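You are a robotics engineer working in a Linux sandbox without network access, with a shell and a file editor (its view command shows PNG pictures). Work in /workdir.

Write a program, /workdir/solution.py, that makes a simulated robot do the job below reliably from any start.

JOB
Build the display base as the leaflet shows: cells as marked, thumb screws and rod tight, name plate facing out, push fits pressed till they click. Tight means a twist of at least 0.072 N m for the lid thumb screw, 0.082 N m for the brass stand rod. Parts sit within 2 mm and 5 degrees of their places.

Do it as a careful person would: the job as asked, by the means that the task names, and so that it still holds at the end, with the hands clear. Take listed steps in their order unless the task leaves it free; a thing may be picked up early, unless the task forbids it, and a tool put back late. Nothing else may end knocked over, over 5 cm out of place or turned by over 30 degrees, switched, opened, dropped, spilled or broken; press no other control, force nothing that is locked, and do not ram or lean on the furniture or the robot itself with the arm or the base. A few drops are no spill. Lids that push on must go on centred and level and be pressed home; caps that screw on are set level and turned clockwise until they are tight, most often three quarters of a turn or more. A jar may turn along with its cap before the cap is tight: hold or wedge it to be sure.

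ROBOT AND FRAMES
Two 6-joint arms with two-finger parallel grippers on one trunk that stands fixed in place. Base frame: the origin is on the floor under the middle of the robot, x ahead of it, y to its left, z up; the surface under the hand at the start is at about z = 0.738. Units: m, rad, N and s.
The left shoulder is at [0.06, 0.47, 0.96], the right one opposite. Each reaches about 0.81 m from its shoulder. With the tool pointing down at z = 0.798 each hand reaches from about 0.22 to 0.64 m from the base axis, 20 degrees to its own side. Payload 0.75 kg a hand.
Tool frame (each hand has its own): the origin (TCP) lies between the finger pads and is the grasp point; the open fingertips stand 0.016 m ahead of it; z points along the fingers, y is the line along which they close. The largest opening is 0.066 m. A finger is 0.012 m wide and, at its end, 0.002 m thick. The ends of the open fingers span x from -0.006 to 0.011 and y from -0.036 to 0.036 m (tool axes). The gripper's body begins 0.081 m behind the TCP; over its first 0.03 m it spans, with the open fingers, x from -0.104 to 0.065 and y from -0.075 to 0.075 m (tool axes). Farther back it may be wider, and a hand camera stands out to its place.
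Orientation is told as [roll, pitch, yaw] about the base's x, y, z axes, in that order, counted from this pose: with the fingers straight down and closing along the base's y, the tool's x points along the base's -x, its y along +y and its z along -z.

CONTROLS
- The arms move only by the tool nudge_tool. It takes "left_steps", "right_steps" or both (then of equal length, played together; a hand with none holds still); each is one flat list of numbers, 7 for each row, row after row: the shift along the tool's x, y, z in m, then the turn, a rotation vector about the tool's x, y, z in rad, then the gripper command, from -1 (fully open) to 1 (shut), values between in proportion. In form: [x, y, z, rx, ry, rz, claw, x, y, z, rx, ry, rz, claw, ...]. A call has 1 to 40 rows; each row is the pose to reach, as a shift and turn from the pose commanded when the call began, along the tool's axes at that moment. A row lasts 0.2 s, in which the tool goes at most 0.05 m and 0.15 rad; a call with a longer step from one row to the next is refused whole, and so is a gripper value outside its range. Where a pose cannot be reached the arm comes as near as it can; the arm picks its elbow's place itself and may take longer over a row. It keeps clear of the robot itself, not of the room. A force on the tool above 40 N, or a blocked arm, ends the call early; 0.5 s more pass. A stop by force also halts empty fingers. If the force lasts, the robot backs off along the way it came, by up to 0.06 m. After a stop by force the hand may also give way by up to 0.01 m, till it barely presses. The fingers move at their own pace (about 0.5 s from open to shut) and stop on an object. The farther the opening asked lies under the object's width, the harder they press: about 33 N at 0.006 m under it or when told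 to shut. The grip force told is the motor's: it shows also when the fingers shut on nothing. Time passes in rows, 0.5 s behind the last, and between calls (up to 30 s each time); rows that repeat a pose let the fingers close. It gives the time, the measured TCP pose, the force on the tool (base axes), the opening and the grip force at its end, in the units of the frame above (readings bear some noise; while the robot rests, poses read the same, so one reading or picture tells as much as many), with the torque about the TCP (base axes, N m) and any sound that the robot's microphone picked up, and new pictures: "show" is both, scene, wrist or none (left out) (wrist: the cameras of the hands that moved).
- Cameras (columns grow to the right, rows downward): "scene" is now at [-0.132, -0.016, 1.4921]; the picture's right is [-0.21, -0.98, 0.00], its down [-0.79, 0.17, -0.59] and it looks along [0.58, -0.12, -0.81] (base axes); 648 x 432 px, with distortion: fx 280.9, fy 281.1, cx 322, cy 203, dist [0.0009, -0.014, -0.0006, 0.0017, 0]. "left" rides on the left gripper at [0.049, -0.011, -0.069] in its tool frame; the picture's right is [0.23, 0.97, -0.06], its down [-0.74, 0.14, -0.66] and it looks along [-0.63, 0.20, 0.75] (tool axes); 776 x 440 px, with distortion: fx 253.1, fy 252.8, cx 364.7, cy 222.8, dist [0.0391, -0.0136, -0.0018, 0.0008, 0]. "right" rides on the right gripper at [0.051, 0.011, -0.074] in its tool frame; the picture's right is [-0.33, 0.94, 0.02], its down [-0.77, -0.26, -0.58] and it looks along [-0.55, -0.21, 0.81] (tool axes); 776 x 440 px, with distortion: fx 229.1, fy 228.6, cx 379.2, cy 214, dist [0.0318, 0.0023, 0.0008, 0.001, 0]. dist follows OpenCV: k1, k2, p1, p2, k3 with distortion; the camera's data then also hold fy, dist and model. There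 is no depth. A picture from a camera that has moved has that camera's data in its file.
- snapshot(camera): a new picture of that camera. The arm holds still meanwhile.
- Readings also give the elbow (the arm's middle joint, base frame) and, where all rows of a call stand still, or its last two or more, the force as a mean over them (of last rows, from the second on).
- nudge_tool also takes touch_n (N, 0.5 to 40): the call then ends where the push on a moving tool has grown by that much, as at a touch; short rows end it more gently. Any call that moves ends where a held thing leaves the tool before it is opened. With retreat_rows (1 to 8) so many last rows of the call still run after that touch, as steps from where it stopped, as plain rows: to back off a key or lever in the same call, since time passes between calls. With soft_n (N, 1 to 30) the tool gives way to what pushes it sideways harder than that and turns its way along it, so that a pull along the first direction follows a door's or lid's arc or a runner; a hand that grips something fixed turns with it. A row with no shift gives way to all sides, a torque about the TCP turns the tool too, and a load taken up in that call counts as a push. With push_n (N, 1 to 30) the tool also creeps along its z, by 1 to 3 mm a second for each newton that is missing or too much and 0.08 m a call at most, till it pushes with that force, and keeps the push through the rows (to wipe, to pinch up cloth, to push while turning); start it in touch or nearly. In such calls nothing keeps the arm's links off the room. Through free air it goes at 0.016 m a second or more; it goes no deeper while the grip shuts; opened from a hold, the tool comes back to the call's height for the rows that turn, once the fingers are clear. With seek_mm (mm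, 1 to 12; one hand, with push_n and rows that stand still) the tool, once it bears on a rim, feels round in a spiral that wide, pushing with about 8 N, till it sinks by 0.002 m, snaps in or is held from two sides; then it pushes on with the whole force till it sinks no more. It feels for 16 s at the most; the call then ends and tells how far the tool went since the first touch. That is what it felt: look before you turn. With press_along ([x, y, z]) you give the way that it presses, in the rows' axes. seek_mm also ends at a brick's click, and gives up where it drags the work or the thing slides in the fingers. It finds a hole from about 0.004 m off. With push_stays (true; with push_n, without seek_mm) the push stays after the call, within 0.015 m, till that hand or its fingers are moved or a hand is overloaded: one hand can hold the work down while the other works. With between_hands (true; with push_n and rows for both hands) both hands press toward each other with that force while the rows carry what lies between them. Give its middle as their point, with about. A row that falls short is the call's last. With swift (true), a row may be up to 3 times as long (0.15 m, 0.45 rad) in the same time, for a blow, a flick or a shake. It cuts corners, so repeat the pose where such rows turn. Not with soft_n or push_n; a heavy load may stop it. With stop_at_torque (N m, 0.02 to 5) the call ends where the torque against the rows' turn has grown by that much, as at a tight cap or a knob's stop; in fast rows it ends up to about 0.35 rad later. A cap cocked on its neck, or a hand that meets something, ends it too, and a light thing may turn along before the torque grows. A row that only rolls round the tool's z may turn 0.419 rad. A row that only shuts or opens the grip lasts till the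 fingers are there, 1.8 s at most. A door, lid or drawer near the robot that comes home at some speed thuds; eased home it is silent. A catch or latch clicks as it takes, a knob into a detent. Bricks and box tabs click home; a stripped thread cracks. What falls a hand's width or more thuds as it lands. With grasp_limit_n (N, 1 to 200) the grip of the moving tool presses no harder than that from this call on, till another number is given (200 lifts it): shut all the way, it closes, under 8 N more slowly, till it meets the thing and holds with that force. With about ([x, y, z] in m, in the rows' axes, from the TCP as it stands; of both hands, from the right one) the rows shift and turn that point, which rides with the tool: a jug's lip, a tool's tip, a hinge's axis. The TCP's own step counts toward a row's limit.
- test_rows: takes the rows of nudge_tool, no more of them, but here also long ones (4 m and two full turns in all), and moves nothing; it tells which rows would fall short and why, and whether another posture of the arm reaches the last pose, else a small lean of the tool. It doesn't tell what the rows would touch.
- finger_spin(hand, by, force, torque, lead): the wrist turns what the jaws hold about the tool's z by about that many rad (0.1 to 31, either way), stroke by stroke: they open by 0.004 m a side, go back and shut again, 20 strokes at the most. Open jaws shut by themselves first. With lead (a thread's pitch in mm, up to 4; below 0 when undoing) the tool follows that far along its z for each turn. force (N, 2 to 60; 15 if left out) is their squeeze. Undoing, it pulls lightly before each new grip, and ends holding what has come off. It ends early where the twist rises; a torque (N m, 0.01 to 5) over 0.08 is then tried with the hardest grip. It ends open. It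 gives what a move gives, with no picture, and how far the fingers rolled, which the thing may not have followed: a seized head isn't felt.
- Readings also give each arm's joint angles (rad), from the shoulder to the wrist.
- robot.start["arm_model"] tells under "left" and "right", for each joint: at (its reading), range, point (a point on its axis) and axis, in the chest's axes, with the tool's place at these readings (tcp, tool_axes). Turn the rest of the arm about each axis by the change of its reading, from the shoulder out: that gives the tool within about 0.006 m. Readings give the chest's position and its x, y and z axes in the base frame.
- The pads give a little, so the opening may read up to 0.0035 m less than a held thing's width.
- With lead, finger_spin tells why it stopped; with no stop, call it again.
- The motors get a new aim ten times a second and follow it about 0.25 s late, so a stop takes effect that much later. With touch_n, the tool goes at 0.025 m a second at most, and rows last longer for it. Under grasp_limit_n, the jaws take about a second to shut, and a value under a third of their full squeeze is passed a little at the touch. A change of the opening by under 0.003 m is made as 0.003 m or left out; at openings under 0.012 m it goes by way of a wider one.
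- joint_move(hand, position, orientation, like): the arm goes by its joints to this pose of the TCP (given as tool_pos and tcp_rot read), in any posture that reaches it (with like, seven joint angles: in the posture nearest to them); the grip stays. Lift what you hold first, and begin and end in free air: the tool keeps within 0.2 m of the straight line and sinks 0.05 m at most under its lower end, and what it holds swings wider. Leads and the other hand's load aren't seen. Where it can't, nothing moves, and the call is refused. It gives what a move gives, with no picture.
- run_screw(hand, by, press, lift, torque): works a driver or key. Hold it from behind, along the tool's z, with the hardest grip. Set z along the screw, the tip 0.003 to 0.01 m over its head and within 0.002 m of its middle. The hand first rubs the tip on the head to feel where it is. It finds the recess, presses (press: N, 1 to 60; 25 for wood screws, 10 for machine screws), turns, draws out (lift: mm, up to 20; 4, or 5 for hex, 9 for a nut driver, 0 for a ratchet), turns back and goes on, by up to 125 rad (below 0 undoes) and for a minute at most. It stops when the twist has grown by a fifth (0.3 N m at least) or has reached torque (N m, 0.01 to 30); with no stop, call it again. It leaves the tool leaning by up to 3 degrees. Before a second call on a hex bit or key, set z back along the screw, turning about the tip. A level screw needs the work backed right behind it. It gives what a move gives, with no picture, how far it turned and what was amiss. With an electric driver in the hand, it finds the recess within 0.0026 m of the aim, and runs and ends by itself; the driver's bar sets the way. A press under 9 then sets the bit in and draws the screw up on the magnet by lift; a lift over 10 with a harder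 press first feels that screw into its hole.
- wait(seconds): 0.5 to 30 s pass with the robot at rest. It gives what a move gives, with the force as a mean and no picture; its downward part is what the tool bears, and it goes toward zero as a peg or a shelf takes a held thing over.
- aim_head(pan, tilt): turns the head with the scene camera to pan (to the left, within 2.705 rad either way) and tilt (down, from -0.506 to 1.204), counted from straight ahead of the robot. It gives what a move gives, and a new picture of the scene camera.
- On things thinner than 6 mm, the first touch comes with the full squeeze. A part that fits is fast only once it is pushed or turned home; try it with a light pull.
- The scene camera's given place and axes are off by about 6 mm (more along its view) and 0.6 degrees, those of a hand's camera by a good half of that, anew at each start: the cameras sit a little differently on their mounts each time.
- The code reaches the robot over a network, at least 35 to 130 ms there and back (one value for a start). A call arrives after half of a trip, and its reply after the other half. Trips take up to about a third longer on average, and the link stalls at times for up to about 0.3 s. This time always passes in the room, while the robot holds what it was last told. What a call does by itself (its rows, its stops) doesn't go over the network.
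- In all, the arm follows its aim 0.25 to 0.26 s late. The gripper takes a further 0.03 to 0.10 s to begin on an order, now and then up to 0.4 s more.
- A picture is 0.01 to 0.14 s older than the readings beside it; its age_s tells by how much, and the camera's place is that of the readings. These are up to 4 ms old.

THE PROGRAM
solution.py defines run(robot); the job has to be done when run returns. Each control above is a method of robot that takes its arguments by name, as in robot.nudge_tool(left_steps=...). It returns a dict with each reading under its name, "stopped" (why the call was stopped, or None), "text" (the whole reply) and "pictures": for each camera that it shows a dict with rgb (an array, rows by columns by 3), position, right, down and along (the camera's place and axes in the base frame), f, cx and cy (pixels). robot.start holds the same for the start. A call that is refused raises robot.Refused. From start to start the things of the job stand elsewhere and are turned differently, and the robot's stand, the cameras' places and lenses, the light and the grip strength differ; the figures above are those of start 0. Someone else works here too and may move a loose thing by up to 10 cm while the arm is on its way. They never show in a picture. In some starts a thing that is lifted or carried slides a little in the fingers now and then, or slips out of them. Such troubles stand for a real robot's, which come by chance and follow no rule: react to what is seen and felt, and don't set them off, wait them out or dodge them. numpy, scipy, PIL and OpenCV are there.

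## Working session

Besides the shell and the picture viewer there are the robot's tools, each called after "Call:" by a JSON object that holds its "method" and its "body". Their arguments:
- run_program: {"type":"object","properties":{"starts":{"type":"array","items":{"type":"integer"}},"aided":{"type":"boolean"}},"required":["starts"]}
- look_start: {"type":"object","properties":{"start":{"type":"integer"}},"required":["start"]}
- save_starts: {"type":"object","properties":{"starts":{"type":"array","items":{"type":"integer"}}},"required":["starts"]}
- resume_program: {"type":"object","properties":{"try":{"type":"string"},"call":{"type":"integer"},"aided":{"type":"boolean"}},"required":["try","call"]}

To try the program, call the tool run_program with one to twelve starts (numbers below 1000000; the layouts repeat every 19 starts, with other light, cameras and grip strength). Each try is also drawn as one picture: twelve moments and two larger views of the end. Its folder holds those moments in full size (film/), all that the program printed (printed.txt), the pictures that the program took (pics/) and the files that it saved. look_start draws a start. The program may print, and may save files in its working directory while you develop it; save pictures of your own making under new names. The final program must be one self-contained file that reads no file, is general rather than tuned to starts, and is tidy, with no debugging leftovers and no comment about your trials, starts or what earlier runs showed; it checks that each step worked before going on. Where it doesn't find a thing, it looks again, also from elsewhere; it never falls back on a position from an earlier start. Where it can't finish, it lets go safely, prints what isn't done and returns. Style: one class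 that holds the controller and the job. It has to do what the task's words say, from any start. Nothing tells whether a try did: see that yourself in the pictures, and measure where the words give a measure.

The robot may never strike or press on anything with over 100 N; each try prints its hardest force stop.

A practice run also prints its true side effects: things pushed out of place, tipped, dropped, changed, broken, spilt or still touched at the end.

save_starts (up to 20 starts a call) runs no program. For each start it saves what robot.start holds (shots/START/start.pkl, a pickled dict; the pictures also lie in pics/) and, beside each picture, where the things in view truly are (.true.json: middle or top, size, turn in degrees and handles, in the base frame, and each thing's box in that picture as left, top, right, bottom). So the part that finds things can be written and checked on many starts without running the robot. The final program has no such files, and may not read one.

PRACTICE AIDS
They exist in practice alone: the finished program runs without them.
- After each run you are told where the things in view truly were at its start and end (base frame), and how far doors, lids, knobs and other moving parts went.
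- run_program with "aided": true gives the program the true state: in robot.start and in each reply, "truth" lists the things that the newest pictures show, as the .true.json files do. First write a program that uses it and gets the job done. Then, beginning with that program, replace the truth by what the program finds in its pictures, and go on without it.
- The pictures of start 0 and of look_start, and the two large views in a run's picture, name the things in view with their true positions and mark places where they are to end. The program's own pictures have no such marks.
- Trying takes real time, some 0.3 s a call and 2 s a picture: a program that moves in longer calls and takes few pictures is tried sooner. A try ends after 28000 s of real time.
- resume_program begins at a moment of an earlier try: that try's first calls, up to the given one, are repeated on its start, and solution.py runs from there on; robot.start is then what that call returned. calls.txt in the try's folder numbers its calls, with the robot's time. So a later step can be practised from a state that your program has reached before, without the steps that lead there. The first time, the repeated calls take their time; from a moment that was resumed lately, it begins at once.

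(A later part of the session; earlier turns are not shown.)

```bash
cd /workdir && cat src/q_seat.py src/r_screw.py
```

```text
    # ------------------------------------------------------------ fitting parts

    def goal(self, step):
        """The pose in which a step's part has to end."""
        support = next(thing for thing in (self.box, *self.parts) if thing.kind == step.support)
        return support.pose @ pose(step.place, step.place[:3, 3] * self.scale * MM)

    def over(self, part, height, aside=(0, 0, 0), lean=(0, 0, 0)):
        """The pose of the tool that holds a part so high over its place, shifted aside and leaning."""
        P = self.goal(part.plan.step) @ part.plan.twin
        return stepped(P, np.r_[height * UP + aside, lean]) @ inv(part.in_hand)

    def offset(self, arm):
        """Where the load is, seen from its place."""
        part = arm.load
        return (self.tool(arm) @ part.in_hand - self.goal(part.plan.step))[:3, 3]

    def height(self, arm):
        return self.offset(arm)[2]

    def proud(self, part):
        """How far above its place a part stands that was let go in its seat."""
        return (part.pose - self.goal(part.step))[2, 3]

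    def level_in_seat(self, part, P, slack):
        """Whether no corner of a part at P is left on the rim of its seat; for a push fit, its click tells that."""
        home = self.goal(part.plan.step) @ part.plan.twin
        rise = (apply(P, part.model.frame) - apply(home, part.model.frame))[:, 2].max()
        return part.kind in PRESSES or rise < FITS[part.kind].inside + slack

    def entered(self, arm):
        """Whether the load has found its way into its seat."""
        part, offset = arm.load, self.offset(arm)
        return part.fast or (norm(offset[:2]) < 8 * MM and offset[2] < FITS[part.kind].inside
                             and self.level_in_seat(part, self.tool(arm) @ part.in_hand, 1.5 * MM))

    def lower(self, arm, height, aside=(0, 0, 0)):
        """Feels the way down from a height in short steps, till the load rests on something."""
        while height > -2 * MM:
            self.slide(arm, self.over(arm.load, height - 4.5 * MM, aside), 0.002, free=False)
            if self.height(arm) > height - 2 * MM:
                return
            height = self.height(arm)

    def rub(self, arm, poses, push):
        """Drags the load over what it rests on, through some poses of the tool and under a push (N)."""
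        tip = arm.load.in_hand[:3, 3]
        drags = unit(np.diff([apply(T, tip) * (1, 1, 0) for T in poses + poses[-1:]], axis=0))
        path = itertools.accumulate((self.joints(arm, T) for T in poses), lambda last, q: last if q is None else q)
        self.bear(arm, list(path), push * (0.25 * drags - UP), tip)

    def wiggle(self, arm, radius, push):
        """Rubs the load round its place in a spiral, out and in again, so that it drops into its seat."""
        part, height, count = arm.load, self.height(arm), np.arange(38)
        sizes = radius * np.interp(count, (0, 28, 37), (0, 1, 0))
        asides = sizes[:, None] * np.c_[np.cos(0.7 * count), np.sin(0.7 * count), 0 * count]
        angles = 5 * sizes * np.sin(0.45 * count) * (SYMMETRY[part.kind] < ROUND)
        self.rub(arm, [self.over(part, height, aside, angle * UP) for aside, angle in zip(asides, angles)], push)
        if self.height(arm) < height - 1.5 * MM:
            self.lower(arm, self.height(arm))

    def drag_in(self, arm, attempt):
        """Sets the load down leaning, drags its lower edge into the opening and stands it up there."""
        part, drag, obstacles = arm.load, DRAGS[arm.load.kind], self.scenery() + self.furniture
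        level, ramp = drag.level * self.scale, np.linspace(0, 1, 17)

        def leaning(way, ahead, height, sideways=0.0, share=1.0):
            across = np.cross(UP, way)
            return self.over(part, height, ahead * way + sideways * across, share * drag.lean * across)

        def shortfall(way):
            T = leaning(way, 0, level - 3 * MM)
            reached = self.line(arm, leaning(way, 2 * drag.start, level + 5 * MM), T)
            return max(-self.room(T, arm.width, obstacles), *((0.6 - q[2]) * 0.01 for q in reached), 0) if reached else math.inf

        ways = drag.ways @ (self.tool(arm) @ part.in_hand)[:3, :2].T
        ways = np.roll(ways, -attempt, 0) if part.kind in THREADS else ways[np.argsort(ways[:, 2])]
        way = min(unit(ways * (1, 1, 0)), key=shortfall)
        self.settle(arm, leaning(way, drag.start, level + 2.5 * MM), part.in_hand[:3, 3], 0.4 * MM, 3)
        self.slide(arm, leaning(way, drag.start, level - 1.5 * MM), 0.002, free=False)
        for first, last, righting in ((drag.start, drag.end, 0), (drag.end, drag.end / 2, 1)):
            height = self.height(arm)
            self.rub(arm, [leaning(way, first + k * (last - first), height, 1.5 * MM * math.sin(4 * math.pi * k), 1 - k * righting)
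                           for k in ramp], 2)
        self.lower(arm, self.height(arm))

    def thread_in(self, arm, attempt):
        """Brings a threaded load into its hole, down to where the thread begins."""
        fit = FITS[arm.load.kind]
        self.drag_in(arm, attempt)
        if 0.7 * fit.inside < self.height(arm) < fit.rim + (3 if attempt > 1 else -2) * MM:
            self.wiggle(arm, 2 * MM, 2)
        self.press(arm, [2, 1])

    def press_home(self, arm, part, T, most, rock=0.0):
        """Presses harder and harder, up to a force (N), till a part clicks; as it gives, the tool follows straight down to T.

        A share of the force may rock the part to and fro, so that it does not jam askew."""
        force, left, ramp = 3, (self.tool(arm) - T)[2, 3], np.linspace(0, 1, 17 if rock else 3)
        sways = np.outer(np.sin(4 * math.pi * ramp), rock * unit(np.cross(UP, T[:3, 1])))
        while not part.fast and force < most and left > 0:
            path = [self.joints(arm, shifted(T, (left - 1.5 * MM * k) * UP + 7 * MM * sway)) for k, sway in zip(ramp, sways)]
            self.bear(arm, path, np.minimum(force + 3 * ramp, most)[:, None] * (sways - UP))
            before, left = left, (self.tool(arm) - T)[2, 3]
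            force += 3 if left > before - MM else 1
        self.press(arm, [force / 2, 2, 1])

    def push_in(self, arm, attempt):
        """Lowers the load straight onto its seat, helps it off the rim and presses it."""
        part = arm.load
        fit, aside = FITS[part.kind], (0, 1.5, -1.5, 3, -3)[attempt] * MM * np.cross(UP, self.tool(arm)[:3, 1])
        self.settle(arm, self.over(part, fit.rim + 3 * MM, aside), part.in_hand[:3, 3], 0.4 * MM, 3)
        self.lower(arm, fit.rim, aside)
        for radius in (2 * MM, 3.5 * MM):
            if part.fast or not fit.inside < self.height(arm) < fit.rim + 3 * MM:
                break
            if part.kind in DRAGS and self.height(arm) < DRAGS[part.kind].level + 2 * MM:
                self.check_hold(arm, self.observe(arm))
                self.drag_in(arm, attempt)
            else:
                self.wiggle(arm, radius, 4)
        self.press_home(arm, part, self.over(part, -3 * MM), fit.force if self.height(arm) < fit.inside + 4 * MM else 0)

    def face_seat(self, arm):
        """Of the turns in which the load fits its seat, takes the one that best suits the hold as it has come out."""
        part, obstacles, options = arm.load, self.scenery() + self.furniture, []
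        fit, planned = FITS[part.kind], part.plan.twin
        for k in range(SYMMETRY[part.kind]):
            part.plan.twin = planned @ pose(rz(2 * math.pi * k / SYMMETRY[part.kind]))
            T = self.over(part, 0)
            ends = [self.joints(arm, shifted(T, height * UP)) for height in (0, fit.rim + 0.035)]
            if all(q is not None for q in ends):
                cost = max(self.strain(q, T) for q in ends) + 4 * T[2, 1] ** 2 + 0.15 * bool(k)
                options.append((cost + 0.2 * (3 - self.room(T, part.plan.release, obstacles) / MM) ** 2, k, part.plan.twin))
        part.plan.twin = min(options)[2] if options else planned

    def insert(self, arm):
        """Brings the load into its seat and lets go."""
        part = arm.load
        fit, enter = FITS[part.kind], self.thread_in if part.kind in THREADS else self.push_in
        self.face_seat(arm)
        self.travel(arm, self.over(part, fit.rim + 0.03))
        self.check_hold(arm, self.observe(arm))
        self.settle(arm, self.over(part, fit.rim + 6 * MM), part.in_hand[:3, 3], 2 * MM, 2)
        for attempt in range(5):
            self.check_hold(arm, self.observe(arm))
            if self.room(self.over(part, fit.inside - 2 * MM), arm.width, self.scenery()) < -1.5 * MM:
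                raise Setback(f"the {part.kind} sits badly in the fingers")
            enter(arm, attempt)
            self.check_hold(arm, self.observe(arm))
            if self.entered(arm):
                part.step = part.plan.step
                return self.release(arm)
            self.lift(arm, max(fit.rim - self.height(arm), 0) + 6 * MM)
        raise Setback(f"the {part.kind} does not find its seat")

    def seated(self, views, part):
        """Whether pictures show a part in the seat where it was let go; they also tell how deep."""
        goal, fit = self.goal(part.step) @ part.plan.twin, FITS[part.kind]
        part.pose, lean = shifted(goal, fit.inside / 3 * UP), {"screw": 7, "plate": 7, "lamp": 4}.get(part.kind, 2)
        part.pose, share = self.refit(views, part, spread((0.6, 0.6, 1 + fit.inside / MM / 3), (lean, lean, 1)), np.zeros(3))
        miss = step_between(goal, part.pose)
        for view in views:
            expect(view, self.scenery(part))
        return (share > 0.5 and norm(miss[:2]) < 2.5 * MM and miss[2] < fit.inside + MM
                and self.level_in_seat(part, part.pose, 2.5 * MM) and colour_match(views, part.model, part.pose) > -0.4)

    def poke(self, part):
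        """Presses a part home with the fingertips; the board takes the push through its cap once that is on."""
        top = next((other for other in self.parts if (part.kind, other.kind) == ("board", "cap") and other.step), part)
        options, obstacles = [], self.scenery(top) + self.furniture
        fold, crown = SYMMETRY[top.kind], np.array(PRESSES[top.kind][0][0]) * top.model.unit * UP

        def home():
            return self.goal(top.step) @ top.plan.twin

        def above(height):
            return shifted(home(), apply(top.pose, crown) - apply(home(), crown) + height * UP)

        for grasp, k, arm in itertools.product(self.grasps(PRESSES[top.kind]), range(fold), self.arms.values()):
            hold = self.grasp_pose(grasp, pose(rz(2 * math.pi * k / fold)), 0)
            T = home() @ hold
            on_top = apply(T, TIP)[2] > home()[2, 3]
            q = self.joints(arm, above(0.025) @ hold) if T[2, 2] < -0.6 and abs(T[2, 1]) < 0.15 and on_top else None
            if q is not None and q[2] > 0.55:
                corner = np.array([np.clip(-40 * T[2, 0], -4.5, 4.5), 0, 0]) * MM
                cost = 3 * self.strain(q, T) + (T[2, 2] > -0.999) + 0.1 * norm(q - arm.q) + 0.5 * arm.parked
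                options.append((cost, len(options), arm, hold @ pose(p=-corner), grasp.width))
        for _, _, arm, hold, width in sorted(options):
            if self.room(above(0) @ hold, width, obstacles) > 0:
                break
        else:
            raise Setback(f"no hand can press the {part.kind}")
        self.open_to(self.call_up(arm), 0.04)
        self.travel(arm, above(0.022) @ hold)
        self.observe(arm)
        self.open_to(arm, width)
        self.settle(arm, above(6 * MM) @ hold, TIP, 0.7 * MM, 3)
        self.slide(arm, above(-2 * MM) @ hold, 0.003, free=False)
        self.press_home(arm, part, shifted(home() @ hold, -6 * MM * UP), 28, 0.2 * (part.kind in ("lamp", "cap")))
        self.open_to(arm, width + 5 * MM)
        self.lift(arm, 0.03)
        if not part.fast:
            raise Setback(f"the {part.kind} does not click")

    # ------------------------------------------------------------ screwing

    def swing(self, part):
        """The arm that turns an upright part farthest in one hold, and the tool's poses about its axis, clockwise."""
        heights, width = THREADS[part.kind].heights, THREADS[part.kind].width
        obstacles, best = self.scenery(part) + self.furniture, (3, None, None)
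        axis = pose(p=self.goal(part.step)[:3, 3])
        for tilt, height, arm in itertools.product((0, -12, -22, 22, -30, 30, -36, -42, 42, -50), heights, self.arms.values()):
            hold = pose(ry(tilt * DEG) @ POINTING_DOWN, height * part.model.unit * UP) @ pose(p=4.5 * MM * UP - TIP)
            if best[0] > 60 or gap_between([(HAND_BODY, hold)], [(part.model, pose(p=7 * MM * UP))], 0.01) < 8 * MM:
                continue
            poses = [pose(rz(-yaw * DEG)) @ hold for yaw in range(0, 360, 5)]
            joints = [self.joints(arm, axis @ T) for T in poses]
            free = [q is not None and q[2] > 0.65 and q[4] > 0.4 and abs(q[5]) < 2.95
                    and self.line(arm, axis @ T, shifted(axis @ T, 0.03 * UP))
                    and self.room(shifted(axis @ T, 2 * MM * UP), (width + 14) * MM, obstacles) > 1.5 * MM
                    for q, T in zip(joints, poses)]
            arc = []
            for k in range(-len(poses), len(poses)):
                smooth = free[k] and arc and abs(joints[k] - joints[k - 1]).max() < 0.25
                arc = [*arc, poses[k]] if smooth else [poses[k]] if free[k] else []
                if len(arc) * (1 - abs(tilt) / 150) > best[0]:
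                    best = (len(arc) * (1 - abs(tilt) / 150), arm, arc)
        if not best[1]:
            raise Setback(f"no hand can turn the {part.kind}")
        return best[1:]

    def tight(self, part):
        """Whether a threaded part is down, and the hardest grip has lately slipped on it or brought it no lower."""
        turns, torques, heights = np.reshape(part.twists[::-1], (-1, 3)).T
        lately = np.cumsum(turns) < 3.5
        if len(turns) >= 5 and torques[:5].mean() > 0.1:
            return heights[0] < 4.5 * MM
        stalled = not lately.all() and heights[lately][-1] - heights[0] < 0.8 * MM
        return stalled and heights[0] < (4.5 if torques[lately].mean() > 0.065 else 2.2) * MM

    def tighten(self, part):
        """Turns a threaded part, stroke by stroke, till it is tight."""
        thread, earlier = THREADS[part.kind], len(part.twists)
        arm, arc = self.swing(part)

        def holds():
            return pose(p=self.goal(part.step)[:3, 3] + np.clip(self.proud(part) - 2 * MM, 0, 4 * MM) * UP) @ arc

        self.open_to(self.call_up(arm), (thread.width + 22) * MM)
        self.travel(arm, holds()[0] @ pose(p=-0.025 * UP))
        self.observe(arm)
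        self.open_to(arm, (thread.width + 14) * MM)
        while not self.tight(part):
            if sum(turns for turns, _, _ in part.twists[earlier:]) > thread.turns:
                raise Setback(f"the {part.kind} does not get tight")
            self.settle(arm, holds()[0], TIP, 1.2 * MM, 2)
            part.pose = shifted(self.goal(part.step), self.proud(part) * UP)
            part.pose, _ = self.refit([self.observe(arm)], part, spread((0.3, 0.3, 2), (0.7, 0.7, 0)), np.zeros(3))
            if norm(apply(self.tool(arm), TIP) - apply(holds()[0], TIP)) > 2 * MM:
                self.slide(arm, holds()[0])
            self.stroke(arm, part, holds())
        self.slide(arm, self.tool(arm) @ pose(p=-0.025 * UP), free=False)
        self.open_to(arm, 0.05)
        self.lift(arm, 0.03)

    def stroke(self, arm, part, holds):
        """Grips a part, turns it through some poses of the tool, lets go and turns back.

        The stroke is cut short where the twist rises, since fingers that slip for long roll off."""
        width, upright = THREADS[part.kind].width, holds[0][2, 2] < -0.999
        path, speed = [q for q in (self.joints(arm, T) for T in holds) if q is not None], 0.09 if upright else 0.04
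        self.grip(arm, 0)
        if abs(arm.width - width * part.model.unit + MM) > 2.5 * MM or len(path) < 5:
            raise Setback(f"the fingers missed the {part.kind}")
        rows, done = [path[0]] + self.eased(arm, path, speed)[:-4], []
        for stretch in np.array_split(rows, max(round(len(path) / 24), 1)):
            push = 2.5 if len(part.twists) > 2 and self.proud(part) < 5 * MM else 5
            torque, done = self.twist(arm, list(stretch), push, upright), [*stretch[::-1], *done]
            part.twists.append((len(stretch) / len(rows) * (len(path) - 3) / 72, torque, self.proud(part)))
            if torque > 0.08 or norm((self.tool(arm) - self.tool(arm, done[0]))[:2, 3]) > 3.5 * MM:
                break
        self.press(arm, [1, 0])
        self.open_to(arm, (width + 14) * MM)
        back = done + np.outer(np.linspace(1, 0, len(done)), (arm.q - done[0]) * (upright, upright, upright, 0, 0, 0))
        self.follow(arm, [arm.q] * 3 + ([] if self.tight(part) else self.eased(arm, [arm.q, *back], speed)), swift=upright)

    def twist(self, arm, path, push, swift):
        """Turns what the fingers hold along a path, pushing it down; gives the torque at the end, as reckoned in two ways."""
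        self.bear(arm, path, [-push * UP] * len(path), swift=swift)
        return (arm.wrench[3:] @ arm.read[:3, 2] + STIFFNESS[5] * (arm.q - arm.aim)[5]) / 2 / arm.read[2, 2]
```

```bash
cd /workdir && cat src/n_look.py; cat dev/devrun.py
```

```text
    # ------------------------------------------------------------ looking

    def look(self, arm):
        """A new picture from a hand's camera, placed where the camera truly is."""
        view = make_view(self.listen(self.robot.snapshot(camera=arm.hand))["pictures"][arm.hand])
        self.place_view(arm, view, arm.q, arm.width)
        return view

    def place_view(self, arm, view, q, width):
        view.arm, view.q, view.width, view.tool = arm, q, width, self.tool(arm, q)
        view.pose, view.cover = view.tool @ self.mount(arm), fingers_at(view.tool, width)

    def sighting_miss(self, arm, sighting, errors):
        """How far a camera pose that was measured lies from the one that the errors give."""
        camera, stretch = self.mount(arm, errors), 1.0
        if sighting.q is not None:
            camera = self.tool(arm, sighting.q, errors) @ camera
            stretch = arm.scale * (1 + errors[24]) / sighting.scale
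        pivot = pose(p=stretch * sighting.pivot)
        return step_between(pivot, camera @ inv(pose(sighting.camera, stretch * sighting.camera[:3, 3])) @ pivot)

    def sighting_slopes(self, arm, sighting, steps):
        miss = self.sighting_miss(arm, sighting, arm.errors)
        return miss, np.array([100 * (self.sighting_miss(arm, sighting, arm.errors + step / 100) - miss) for step in steps.T]).T

    def calibrate(self, arm, view):
        """Learns from where a picture shows the fingers and the kit how the arm's readings err."""
        known = [(self.box.model, self.box.pose), (self.mat.model, self.mat.pose)]
        ray = unit(view.tool[:3, 3] - view.pose[:3, 3])
        trials = ((None, moved_view(view, inv(view.tool)), fingers_at(np.eye(4), view.width), [], np.zeros(3)),
                  (view.q, view, known, self.scenery(self.box, self.mat), view.pose[:3, 3] - ray * view.pose[2, 3] / ray[2]))
        trials[0][1].cover = []
        for q, seen, things, others, pivot in trials:
            sighting = Record(q=q, camera=seen.pose, pivot=pivot, scale=self.scale)
            slopes = self.sighting_slopes(arm, sighting, arm.doubt)[1]
            doubt = np.linalg.cholesky(slopes @ slopes.T + spread(1, 0.3) ** 2)
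            for rough in (1, 0.3):
                result = fit([moved_view(seen, sighting.camera @ inv(seen.pose))], things, others, pivot,
                             rough * doubt + (1 - rough) * spread(1.5, 0.5))
                sighting.camera = inv(result.move) @ sighting.camera
            good = result.share > 0.55 and result.count > 60
            if good:
                sighting.weights = np.linalg.inv(np.linalg.cholesky(result.covariance + spread(0.2, 0.06) ** 2))
                arm.sightings.append(sighting)
        for _ in range(2):
            weight, pull = np.eye(len(arm.sizes)), arm.errors / (arm.sizes + 1e-12)
            for sighting in arm.sightings:
                miss, slopes = (sighting.weights @ a for a in self.sighting_slopes(arm, sighting, np.diag(arm.sizes)))
                trust = 1 / (1 + miss @ miss / 20) if hasattr(sighting, "used") else 1.0
                weight, pull, sighting.used = weight + trust * slopes.T @ slopes, pull + trust * slopes.T @ miss, True
            arm.errors = arm.errors - arm.sizes * np.linalg.solve(weight, pull)
        arm.doubt = arm.sizes[:, None] * np.linalg.cholesky(np.linalg.inv(weight))
        if arm.sizes[24]:
            self.set_scale(arm.scale * (1 + arm.errors[24]))
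        return good

    def set_scale(self, scale):
        self.scale = scale
        self.mat = Record(kind="mat", model=solid(mat_shapes(), scale), pose=np.eye(4))
        self.box = Record(kind="box", model=solid(box_shapes(), scale), pose=np.eye(4))

    def vantage(self, arm, point, distance, lowest, earlier=(), way=-UP):
        """A pose of the tool from which its camera sees a point about that way, unlike the earlier postures given."""
        random, mount, options = self.random, self.mount(arm), []
        sight = unit(mount[:3, :3] @ (0, -0.3, 1) * (1, 0.3, 1))
        for _ in range(500):
            R = turn(np.r_[random.normal(size=2) * 0.35, 0]) @ rz(random.uniform(0, 2 * math.pi)) @ POINTING_DOWN
            far = distance * random.uniform(1, 1.25)
            T = pose(R, point - R @ (mount[:3, 3] + far * sight))
            q = self.joints(arm, T)
            if q is not None and T[2, 3] > lowest and R[2, 2] < -0.7:
                novelty = min([norm((q - other) * (1, 1, 1, 2, 1, 0.7)) for other in earlier] + [1.3])
                cost = -5 * R @ sight @ way + 2 * far / distance - novelty + 0.1 * norm(q - arm.q) + 3 * max(0.7 - q[2], 0)
                options.append((cost, len(options), T))
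        for _, _, T in sorted(options):
            if self.clearance(arm, T, 0.03) >= 0.025:
                return T
        return None

    def reach(self, arm, T):
        """Tries to take the open hand to a vantage point."""
        if T is None:
            return False
        try:
            self.open_to(arm, OPENING)
            self.travel(arm, T)
        except Setback as setback:
            self.say(setback)
            return False
        return True

    def survey(self):
        """Finds the kit from the head, then looks it over with both hands, which also calibrates them."""
        for arm in self.arms.values():
            arm.mount = inv(arm.read) @ make_view(self.robot.start["pictures"][arm.hand]).pose
            self.jump(arm, pose(POINTING_DOWN, PARK[arm.hand]))
            arm.parked = True
        for pan, tilt in ((-0.1, 0.9), (0.2, 1.0), (-0.4, 0.8)):
            view = make_view(self.take(self.robot.aim_head(pan=pan, tilt=tilt))["pictures"]["scene"])
            self.kit, scale, share = find_kit(view)
            if share > 0.45:
                break
        else:
            raise Setback("the kit is not to be seen")
        self.set_scale(scale)
        self.furniture = find_leaflet(moved_view(view, inv(self.kit)))
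        views = []
        for hand, side in (("right", 1), ("left", -1)):
            arm = self.call_up(self.arms[hand])
            arm.scale = self.scale
            arm.sizes[24] *= not views
            postures, good = [], 0
            for x, y in SURVEY_SPOTS:
                T = self.vantage(arm, np.array([side * x, y, 0]) * MM, 0.26, 0.2 if good else 0.23, postures)
                if self.reach(arm, T):
                    postures.append(arm.q)
                    views.append(self.look(arm))
                    good += self.calibrate(arm, views[-1])
            if good < 3:
                raise Setback(f"the {hand} hand's camera does not make out the kit")
            arm.scale, arm.sizes[24], arm.errors[24] = self.scale, 0, 0
        for view in views:
            self.place_view(view.arm, view, view.q, view.width)
        return views

    def search(self, views):
        """Adds the missing parts that the views show to those that are known."""
        for view in views:
            expect(view, self.scenery() + self.furniture)
        for kind in MAIN_COLOURS:
            wanted = COUNTS[kind] - sum(part.kind == kind for part in self.parts)
            model = solid(PART_SHAPES[kind], self.scale)
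            for find in find_parts(views, kind, model, self.scenery() + self.furniture, wanted)[:wanted] if wanted else []:
                if find.score > (0.65 if kind == "plate" else 0.78):
                    self.parts.append(Record(kind=kind, model=model, pose=find.pose, step=None, fast=False, relays=0,
                                             twists=[], read=kind != "plate"))
                    for view in views:
                        expect_too(view, model, find.pose)

    def look_round(self, arm, points, distance, way=-UP):
        """Pictures of some points, each in another posture."""
        views = []
        for point in points:
            T = self.vantage(self.call_up(arm), point, distance, 0.5 * distance * way[2] ** 2, [view.q for view in views], way)
            if self.reach(arm, T):
                views.append(self.observe(arm, needs_box=False))
        return views

    def read_marks(self, views):
        """Turns each cell's place so that its copper end lies on the orange mark in its bay."""
        for step in self.steps[:COUNTS["cell"]]:
            ends = apply(self.goal(step), np.array([(6.6, 0, 18), (6.6, 0, -18)]) * self.scale * MM)
            redness = [at_pixels(view.log, project(view, ends)) @ (1, 0, -1) for view in views
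                       if in_sight(view, ends, project(view, ends)).all()]
            if sum(np.sign(plus - minus) for plus, minus in redness) < 0:
                step.place = step.place @ pose(rx(math.pi))

    def lettering(self, view, plate, side):
        """How dark the marks are on the lower and on the upper half of one of the plate's faces."""
        x, z = np.meshgrid(np.arange(-26, 26.1, 0.5), np.r_[6:11, 14:19])
        points = apply(plate.pose, np.stack([x, np.full_like(x, 1.5 * side), z], -1) * plate.model.unit)
        yellow = between_pixels(view.log, project(view, points))[..., :2].mean(-1)
        return np.median((ndimage.grey_closing(yellow, (1, 15)) - yellow)[:, 8:-8], 1).reshape(2, -1).mean(1)

    def read_plate(self, plate):
        """Looks at the plate's faces and turns its pose so that the name is on its -y side and upright."""
        middle, readings = apply(plate.pose, plate.model.middle), []
        for out in (plate.pose[:3, 1], -plate.pose[:3, 1]):
            for view in self.look_round(self.nearest_arm(middle), [middle], 0.14, -unit(out + UP)) if out[2] > -0.5 else []:
                self.recognise(view, plate)
                facing = unit(view.pose[:3, 3] - apply(plate.pose, plate.model.middle)) @ plate.pose[:3, 1]
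                lower, upper = self.lettering(view, plate, np.sign(facing))
                if abs(facing) > 0.3:
                    readings.append(Record(marks=max(lower, upper), back=-np.sign(facing) * plate.pose[:3, 1],
                                           top=np.sign(upper - lower) * plate.pose[:3, 2]))
        if not readings:
            raise Setback("no camera gets to see the plate's face")
        best = max(readings, key=lambda reading: reading.marks)
        if best.marks < 0.025:
            if any(reading.back @ best.back < 0 for reading in readings):
                raise Setback("the plate shows no name")
            best = Record(back=-best.back, top=UP + plate.pose[:3, 2] / 2)
        side, upright = plate.pose[:3, 1] @ best.back, plate.pose[:3, 2] @ best.top
        flip = rz(math.pi * (side < 0)) @ ry(math.pi * (upright < 0))
        plate.pose, plate.read = plate.pose @ pose(flip, plate.model.middle) @ pose(p=-plate.model.middle), True

    def forget(self, part):
        self.parts = [other for other in self.parts if other is not part]

    def observe(self, arm, needs_box=True):
        """A new picture, which also tells where the mat and the box have slid and how high the hand truly is."""
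        view = self.look(arm)
        self.track(view, [self.mat], [self.box, *self.parts], spread((2, 2, 0.6), (0.2, 0.2, 0.4)), 100)
        if norm(view.tool[:2, 3] - self.box.pose[:2, 3]) < 0.22 and not (arm.load and arm.load.kind == "lid"):
            built = [self.box, *(part for part in self.parts if part.step)]
            doubt = spread((4, 4, 1.2), (0.4, 0.4, 2))
            result = self.track(view, built, [], doubt, 300)
            if result.share < 0.6 and result.count > 200 and self.find_again(view, built):
                result = self.track(view, built, [], doubt, 200)
            if needs_box and result.share < 0.45 and result.count > 300:
                raise Setback("the box is not where it was")
        return view

    def find_again(self, view, group):
        """Searches a picture widely for the box and all that is built into it."""
        pivot, finds = pose(p=self.box.pose[:3, 3]), []
        for step in self.random.normal(size=(30, 6)) @ spread((25, 25, 0), (0, 0, 9)) * np.linspace(0.5, 2, 30)[:, None]:
            move = stepped(pivot, step) @ inv(pivot)
            result = fit([view], [(thing.model, move @ thing.pose) for thing in group], self.scenery(*group) + self.held(view),
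                         apply(move, pivot[:3, 3]), spread((12, 12, 0), (0, 0, 6)))
            finds.append(Record(share=result.share * (result.count > 200), move=result.move @ move))
        best = max(finds, key=lambda find: find.share)
        for thing in group if best.share > 0.65 else ():
            thing.pose = best.move @ thing.pose
        return best.share > 0.65

    def held(self, view):
        load = view.arm.load
        return [(load.model, view.tool @ load.in_hand)] if load else []

    def track(self, view, group, riders, doubt, fewest):
        """Follows things that slide on their base; what else the picture shows to be amiss is put down to the arm."""
        arm, pivot = view.arm, view.tool[:3, 3] * (1, 1, 0) + 0.02 * UP
        result = self.match([view], group, pivot, doubt, self.held(view))
        if result.share >= 0.6 and result.count >= fewest:
            step = step_between(pose(p=pivot), result.move @ pose(p=pivot))
            slid = stepped(pose(p=pivot), step * (1, 1, 0, 0, 0, 1)) @ pose(p=-pivot)
            for thing in (*group, *riders):
                thing.pose = slid @ thing.pose
            arm.fix = slid @ inv(result.move) @ arm.fix
            self.place_view(arm, view, view.q, view.width)
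        return result

    def match(self, views, group, pivot, doubt, others=(), turns=(), swell=0.0):
        """The best fit for things that move as one: close to where they were, more widely, and after some turns."""
        others = [*self.scenery(*group), *others]

        def fitted(move, rough, search=True):
            things = [(thing.model, move @ thing.pose) for thing in group]
            result = fit(views, things, others, apply(move, pivot), rough * doubt, 2 if len(turns) else 3, search, swell)
            result.move = result.move @ move
            return result

        trials = [(0, fitted(np.eye(4), 0.3)), (0.03, fitted(np.eye(4), 1))]
        trials += [(0.03, fitted(pose(turn(vector), pivot) @ pose(p=-pivot), 0.7)) for vector in turns]
        if len(turns):
            trials = [(handicap, fitted(result.move, 0.5, False)) for handicap, result in trials]
        return fitted(max(trials, key=lambda trial: trial[1].closeness - trial[0])[1].move, 0.3, False)

    def refit(self, views, thing, doubt, pivot=None, turns=()):
        """Where pictures show a thing near its known pose, and the share of its edges that they show there."""
        pivot = apply(thing.pose, thing.model.middle if pivot is None else pivot)
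        result = self.match(views, [thing], pivot, doubt, (), turns, swell_of(thing.model))
        return result.move @ thing.pose, result.share

from hooks import *
m=module(os.path.abspath('built.py'));globals().update({k:v for k,v in vars(m).items() if k[0]!='_'})
U=np.array([1e3,1e3,1e3,57.3,57.3,57.3]);np.set_printoptions(precision=1)
sys.path.insert(0,'/workdir');from mont import mont
CROPS=[];T0=time.time()
def slim(views): return [Record(**{**{k:x for k,x in vars(v).items() if k not in('grid','depth','stuff','marks')},'rgb':v.rgb.round().astype(np.uint8),'log':None,'arm':v.arm.hand}) for v in views]
def crop(v,c,half,things=(),others=(),size=300,gamma=1,label=''):
    u=project(v,c);h=half*v.f[0]/apply(inv(v.pose),c)[2];k=size/(2*h);R=-np.eye(2)
    A=np.c_[k*R,size/2-k*R@u]
    im=cv2.warpAffine(v.rgb[...,::-1].astype(np.float32),A,(size,size),flags=cv2.INTER_CUBIC)
    im=(255*(im.clip(0,255)/255)**gamma).astype(np.uint8)
    for th,col in zip((things,others),((0,255,0),(255,255,0))):
      if th:
        for p in visible_edges(v,th,others if th is things else things,max(1.2,8/k)).pixel@A[:,:2].T+A[:,2]: cv2.circle(im,tuple(int(round(x*8)) for x in p),4,col,-1,cv2.LINE_AA,3)
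    cv2.putText(im,label,(3,13),0,.45,(0,255,255),1)
    return im
def dump(im,name):
    os.makedirs('crops',exist_ok=True);cv2.imwrite(f'crops/{len(CROPS):03d}_{name}.jpg',im);CROPS.append(name)
NAME={'lid':'base lid','plate':'name plate','cell':'battery cell','board':'dimmer board','flasher':'flasher module','screw':'lid thumb screw','cap':'dimmer cap','lamp':'uplight lamp','rod':'brass stand rod','mount':'hull mount'}
class Dev(Builder):
    def L(s,*a): log(f'[{s.robot.n}]',*[round(float(x),2) if isinstance(x,float) else x for x in a])
    def twist(s,arm,*a):
        r=super().twist(arm,*a);p=s.in_work;s.L('NOTE',float((p.pose-s.goal(p.step))[2,3]*1e3),'%.3f'%r,'tip z %.1f'%(apply(s.tool(arm),TIP)[2]*1e3),s.tr(p));return r
    def recognise(s,view,part):
        P=part.pose;M=pose(p=part.model.middle);super().recognise(view,part);d=step_between(P@M,part.pose@M)*U
        if norm(d[:3])>3: s.L('MOVED',part.kind,d)
    def tr(s,part):
        T=[t for t in getattr(s.robot,'seen',[]) if 'centre' in t];box=[t for t in T if t['name']=='display base box'];T=[t for t in T if t['name']==NAME[part.kind]]
        if not(T and box): return ''
        box=box[0];t=min(T,key=lambda t:norm(np.array(t['centre'])-apply(s.kit@part.pose,part.model.middle)));K=pose(rz(box['yaw']*DEG),(*box['centre'][:2],box['foot_top_z'][0]))
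        return f"TRUE {apply(inv(K),t['centre'])*1e3} yaw {t['yaw']} tilt {t['tilt']} box {box['centre'][:2]} {box['yaw']}"
    def st(s,n,arm):
        p=arm.load
        if p and p.plan.final: s.L('>>',n,step_between(s.goal(p.plan.step)@p.plan.twin,s.tool(arm)@p.in_hand)*U,'w %.1f'%(arm.width*1e3),'F',arm.wrench[:3],'FAST'*p.fast)
        else: s.L('>>',n,apply(s.tool(arm),TIP)*1e3,'w %.1f'%(arm.width*1e3),'F',arm.wrench[:3])
    def follow(s,arm,path,**kw):
        q0=arm.q
        try: super().follow(arm,path,**kw)
        finally:
            with open('joints.pkl','ab') as f: pickle.dump(dict(n=s.robot.n,hand=arm.hand,q0=q0,before=[q0,*path][-2],goal=path[-1],q=arm.q,aim=arm.aim,rows=len(path),free=kw.get('free',True),astray=arm.astray,load=arm.load and arm.load.kind,wrench=arm.wrench),f)
            s.L('follow',arm.hand[0],len(path),'to',s.tool(arm)[:3,3]*1e3,'miss',step_between(s.tool(arm,path[-1]),s.tool(arm))*U,'F',arm.wrench[:3])
    def bear(s,arm,path,forces,*a,**kw):
        try: super().bear(arm,path,forces,*a,**kw)
        finally: s.st(sys._getframe(1).f_code.co_name+' %.0f'%-np.array(forces)[-1][2],arm)
    def lower(s,arm,*a): s.st('above',arm);super().lower(arm,*a);s.st('lowered',arm)
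    def grip(s,arm,w): super().grip(arm,w);s.L('grip %.1f -> %.1f'%(w*1e3,arm.width*1e3),s.robot.last[arm.hand+'_grip_force'])
    def pick(s,part,plan):
        s.L('PICK',part.kind,plan.arm.hand,'cost',float(plan.cost),plan.final,plan.grasp.point*1e3,float(plan.depth*1e3),'tilt',[round(math.asin(s.grasp_pose(plan.grasp,S,0)[2,0])/DEG) for S in (plan.start,plan.end)],'at',part.pose[:3,3]*1e3);r=super().pick(part,plan);r or s.L('REPLAN');return r
    def insert(s,arm): save(s);super().insert(arm)
    def seated(s,views,part):
        r=super().seated(views,part);G=s.goal(part.step);s.L('SEATED',r,step_between(G,part.pose)[:3]*1e3,'tilt %.1f'%(math.acos(min(1,G[:3,2]@part.pose[:3,2]))/DEG),s.tr(part));return r
    def say(s,e): s.L('SETBACK',e,'<'.join(f.name for f in traceback.extract_tb(e.__traceback__)[::-1] if 'built' in f.filename))
    def poke(s,part): s.L('POKE',part.kind);return super().poke(part)
    def swing(s,part):
        save(s);a,arc=super().swing(part);s.L('SWING',a.hand,len(arc)*5,'tilt',round(math.asin(arc[0][2,0])/DEG),'z',round(arc[0][2,3]*1e3));return a,arc
    def place(s,step):
        s.L('=====',[x is step for x in s.steps].index(True),step.kind,'t %.0f'%(time.time()-T0),'sim %.0f'%s.robot.last['clock']);save(s);super().place(step)
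    def search(s,views):
        if not views: return
        n=len(s.parts);pickle.dump(slim(views),open(f'views_{s.robot.n}.pkl','wb'));save(s,f's{s.robot.n}');super().search(views);s.L('SEARCH',len(views),[(p.kind,*(apply(p.pose,p.model.middle)*1e3).round().astype(int).tolist()) for p in s.parts[n:]])
    def look(s,arm):
        v=super().look(arm);os.makedirs('v',exist_ok=True);cv2.imwrite(f'v/{s.robot.n:04d}.jpg',v.rgb[...,::-1].round().astype(np.uint8),[1,97,cv2.IMWRITE_JPEG_SAMPLING_FACTOR,cv2.IMWRITE_JPEG_SAMPLING_FACTOR_444])
        pickle.dump(dict(view={**vars(v),'rgb':None,'log':None,'valid':np.packbits(v.valid),'arm':arm.hand,'cover':None},scale=s.scale,things=[(t.kind,v.tool@t.in_hand if t is arm.load else t.pose,t is arm.load,bool(getattr(t,'step',0))) for t in (s.mat,s.box,*s.parts)]),open(f'v/{s.robot.n:04d}.pkl','wb'));return v
    def calibrate(s,arm,view):
        A=s.tool(arm);g=super().calibrate(arm,view);s.L('calib',g,step_between(A,s.tool(arm))*U,'scale %.4f'%s.scale);return g
    def refit(s,views,thing,*a):
        T,share=super().refit(views,thing,*a);M=pose(p=thing.model.middle);d=step_between(thing.pose@M,T@M);held=thing is views[0].arm.load
        if held: R=views[0].tool[:3,:3].T;d=np.r_[R@d[:3],R@d[3:]]
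        s.L('held' if held else 'fit',thing.kind,'%.2f'%share,s._res.count,d*U,'crop',len(CROPS))
        dump(crop(views[0],(T@M)[:3,3],max(.028,.6*norm(thing.model.high-thing.model.low)),[(thing.model,T)],s.scenery(thing),340,.8,f'{len(CROPS)} [{s.robot.n}] {thing.kind} {share:.2f}'),thing.kind)
        return T,share
    def track(s,view,group,*a):
        P=group[0].pose;A=view.tool;r=super().track(view,group,*a);s.L('observe',group[0].kind,'%.2f'%r.share,r.count,(step_between(P,group[0].pose)*U)[[0,1,5]],(step_between(A,view.tool)*U)[2:5]);return r
    def find_again(s,*a): P=s.box.pose;r=super().find_again(*a);s.L('AGAIN',r,(step_between(P,s.box.pose)*U)[[0,1,5]]);return r
    def entered(s,arm):
        r=super().entered(arm);p=arm.load;s.L('ENTERED',r,step_between(s.goal(p.plan.step)@p.plan.twin,s.tool(arm)@p.in_hand)*U,s.tr(p));return r
    def match(s,*a): s._res=super().match(*a);return s._res
    def listen(s,reply):
        x=[l for l in reply.get('text','').splitlines() if l[:5] not in ('left_','left ','right','chest','clock','head ','taken','stops') and 'pic' not in l.lower()]
        if x and hasattr(s,'kit'): s.L('TEXT',' | '.join(x)[:300])
        return super().listen(reply)
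    def read_marks(s,views):
        super().read_marks(views);s.L('MARKS',[round(x.place[0,2]) for x in s.steps[:3]])
    def lettering(s,*a):
        r=super().lettering(*a);s.L('LETTERS',a[-1],'%.3f %.3f'%tuple(r));return r
    def send(s,arm,*a,**k):
        try: super().send(arm,*a,**k)
        finally:
            with open('sends.pkl','ab') as f: pickle.dump(dict(n=s.robot.n,hand=arm.hand,q=arm.q,aim=arm.aim,wrench=arm.wrench,astray=arm.astray,by=[sys._getframe(i).f_code.co_name for i in (1,3)]),f)
    def read_plate(s,plate): super().read_plate(plate);s.L('PLATE text faces',-plate.pose[:3,1],'up',plate.pose[:3,2])
    def route(s,part,goal):
        t=time.process_time();r=super().route(part,goal)
        if not r or time.process_time()-t>5: s.L('ROUTE',part.kind,bool(r),'cpu %.0f'%(time.process_time()-t))
        if not r: save(s,f'r{s.robot.n}')
        return r
def resume(robot,run,n):
    global T0;T0=time.time()
    b=restore(Dev,robot,f'/workdir/runs/{run}/state_{n}.pkl',int(str(n).lstrip('rs')))
    bp,mp=b.box.pose,b.mat.pose;b.set_scale(b.scale);b.box.pose,b.mat.pose=bp,mp
    for old in b.steps:
        new=min((x for x in STEPS if x.kind==old.kind),key=lambda x:norm(x.place[:2,3]-old.place[:2,3]));old.place=new.place
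    for p in b.parts: p.model=solid(PART_SHAPES[p.kind],b.scale);p.relays=getattr(p,"relays",0);p.twists=getattr(p,"twists",[])
    return b
START=int(os.getcwd().split('start')[-1]) if 'start' in os.getcwd() else 0
def go(b,f=None,skip=(),patience=3,limit=5400):
    m.PATIENCE=patience;failed=[]
    try:
        if not b.parts: b.take_stock()
        b.steps=[x for x in b.steps if x.kind not in skip]
        if f: f()
        while not f and b.undone() and time.time()-T0<limit:
            try: b.build()
            except Exception: log(traceback.format_exc()[-900:]);failed.append('CRASH')
            if b.undone():
                x,p=b.undone()[0];failed.append(x.kind);b.L('GIVE UP',x.kind);b.free_hands()
                if p: p.fast=True
                else: b.steps=[y for y in b.steps if y is not x and y.support!=x.kind and not (x.kind=='lid' and y.kind in('cap','mount'))]
        if not f: b.withdraw()
    except Exception: log(traceback.format_exc()[-900:]);failed.append('CRASH')
    save(b);print('calls',b.robot.n,'real %.0f'%(time.time()-T0),'wall %.0f'%b.robot.wall,'cpu %.0f'%time.process_time(),'failed',failed,'undone',[x.kind for x,_ in b.undone()],'setbacks',open('log.txt').read().count('SETBACK'))
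```

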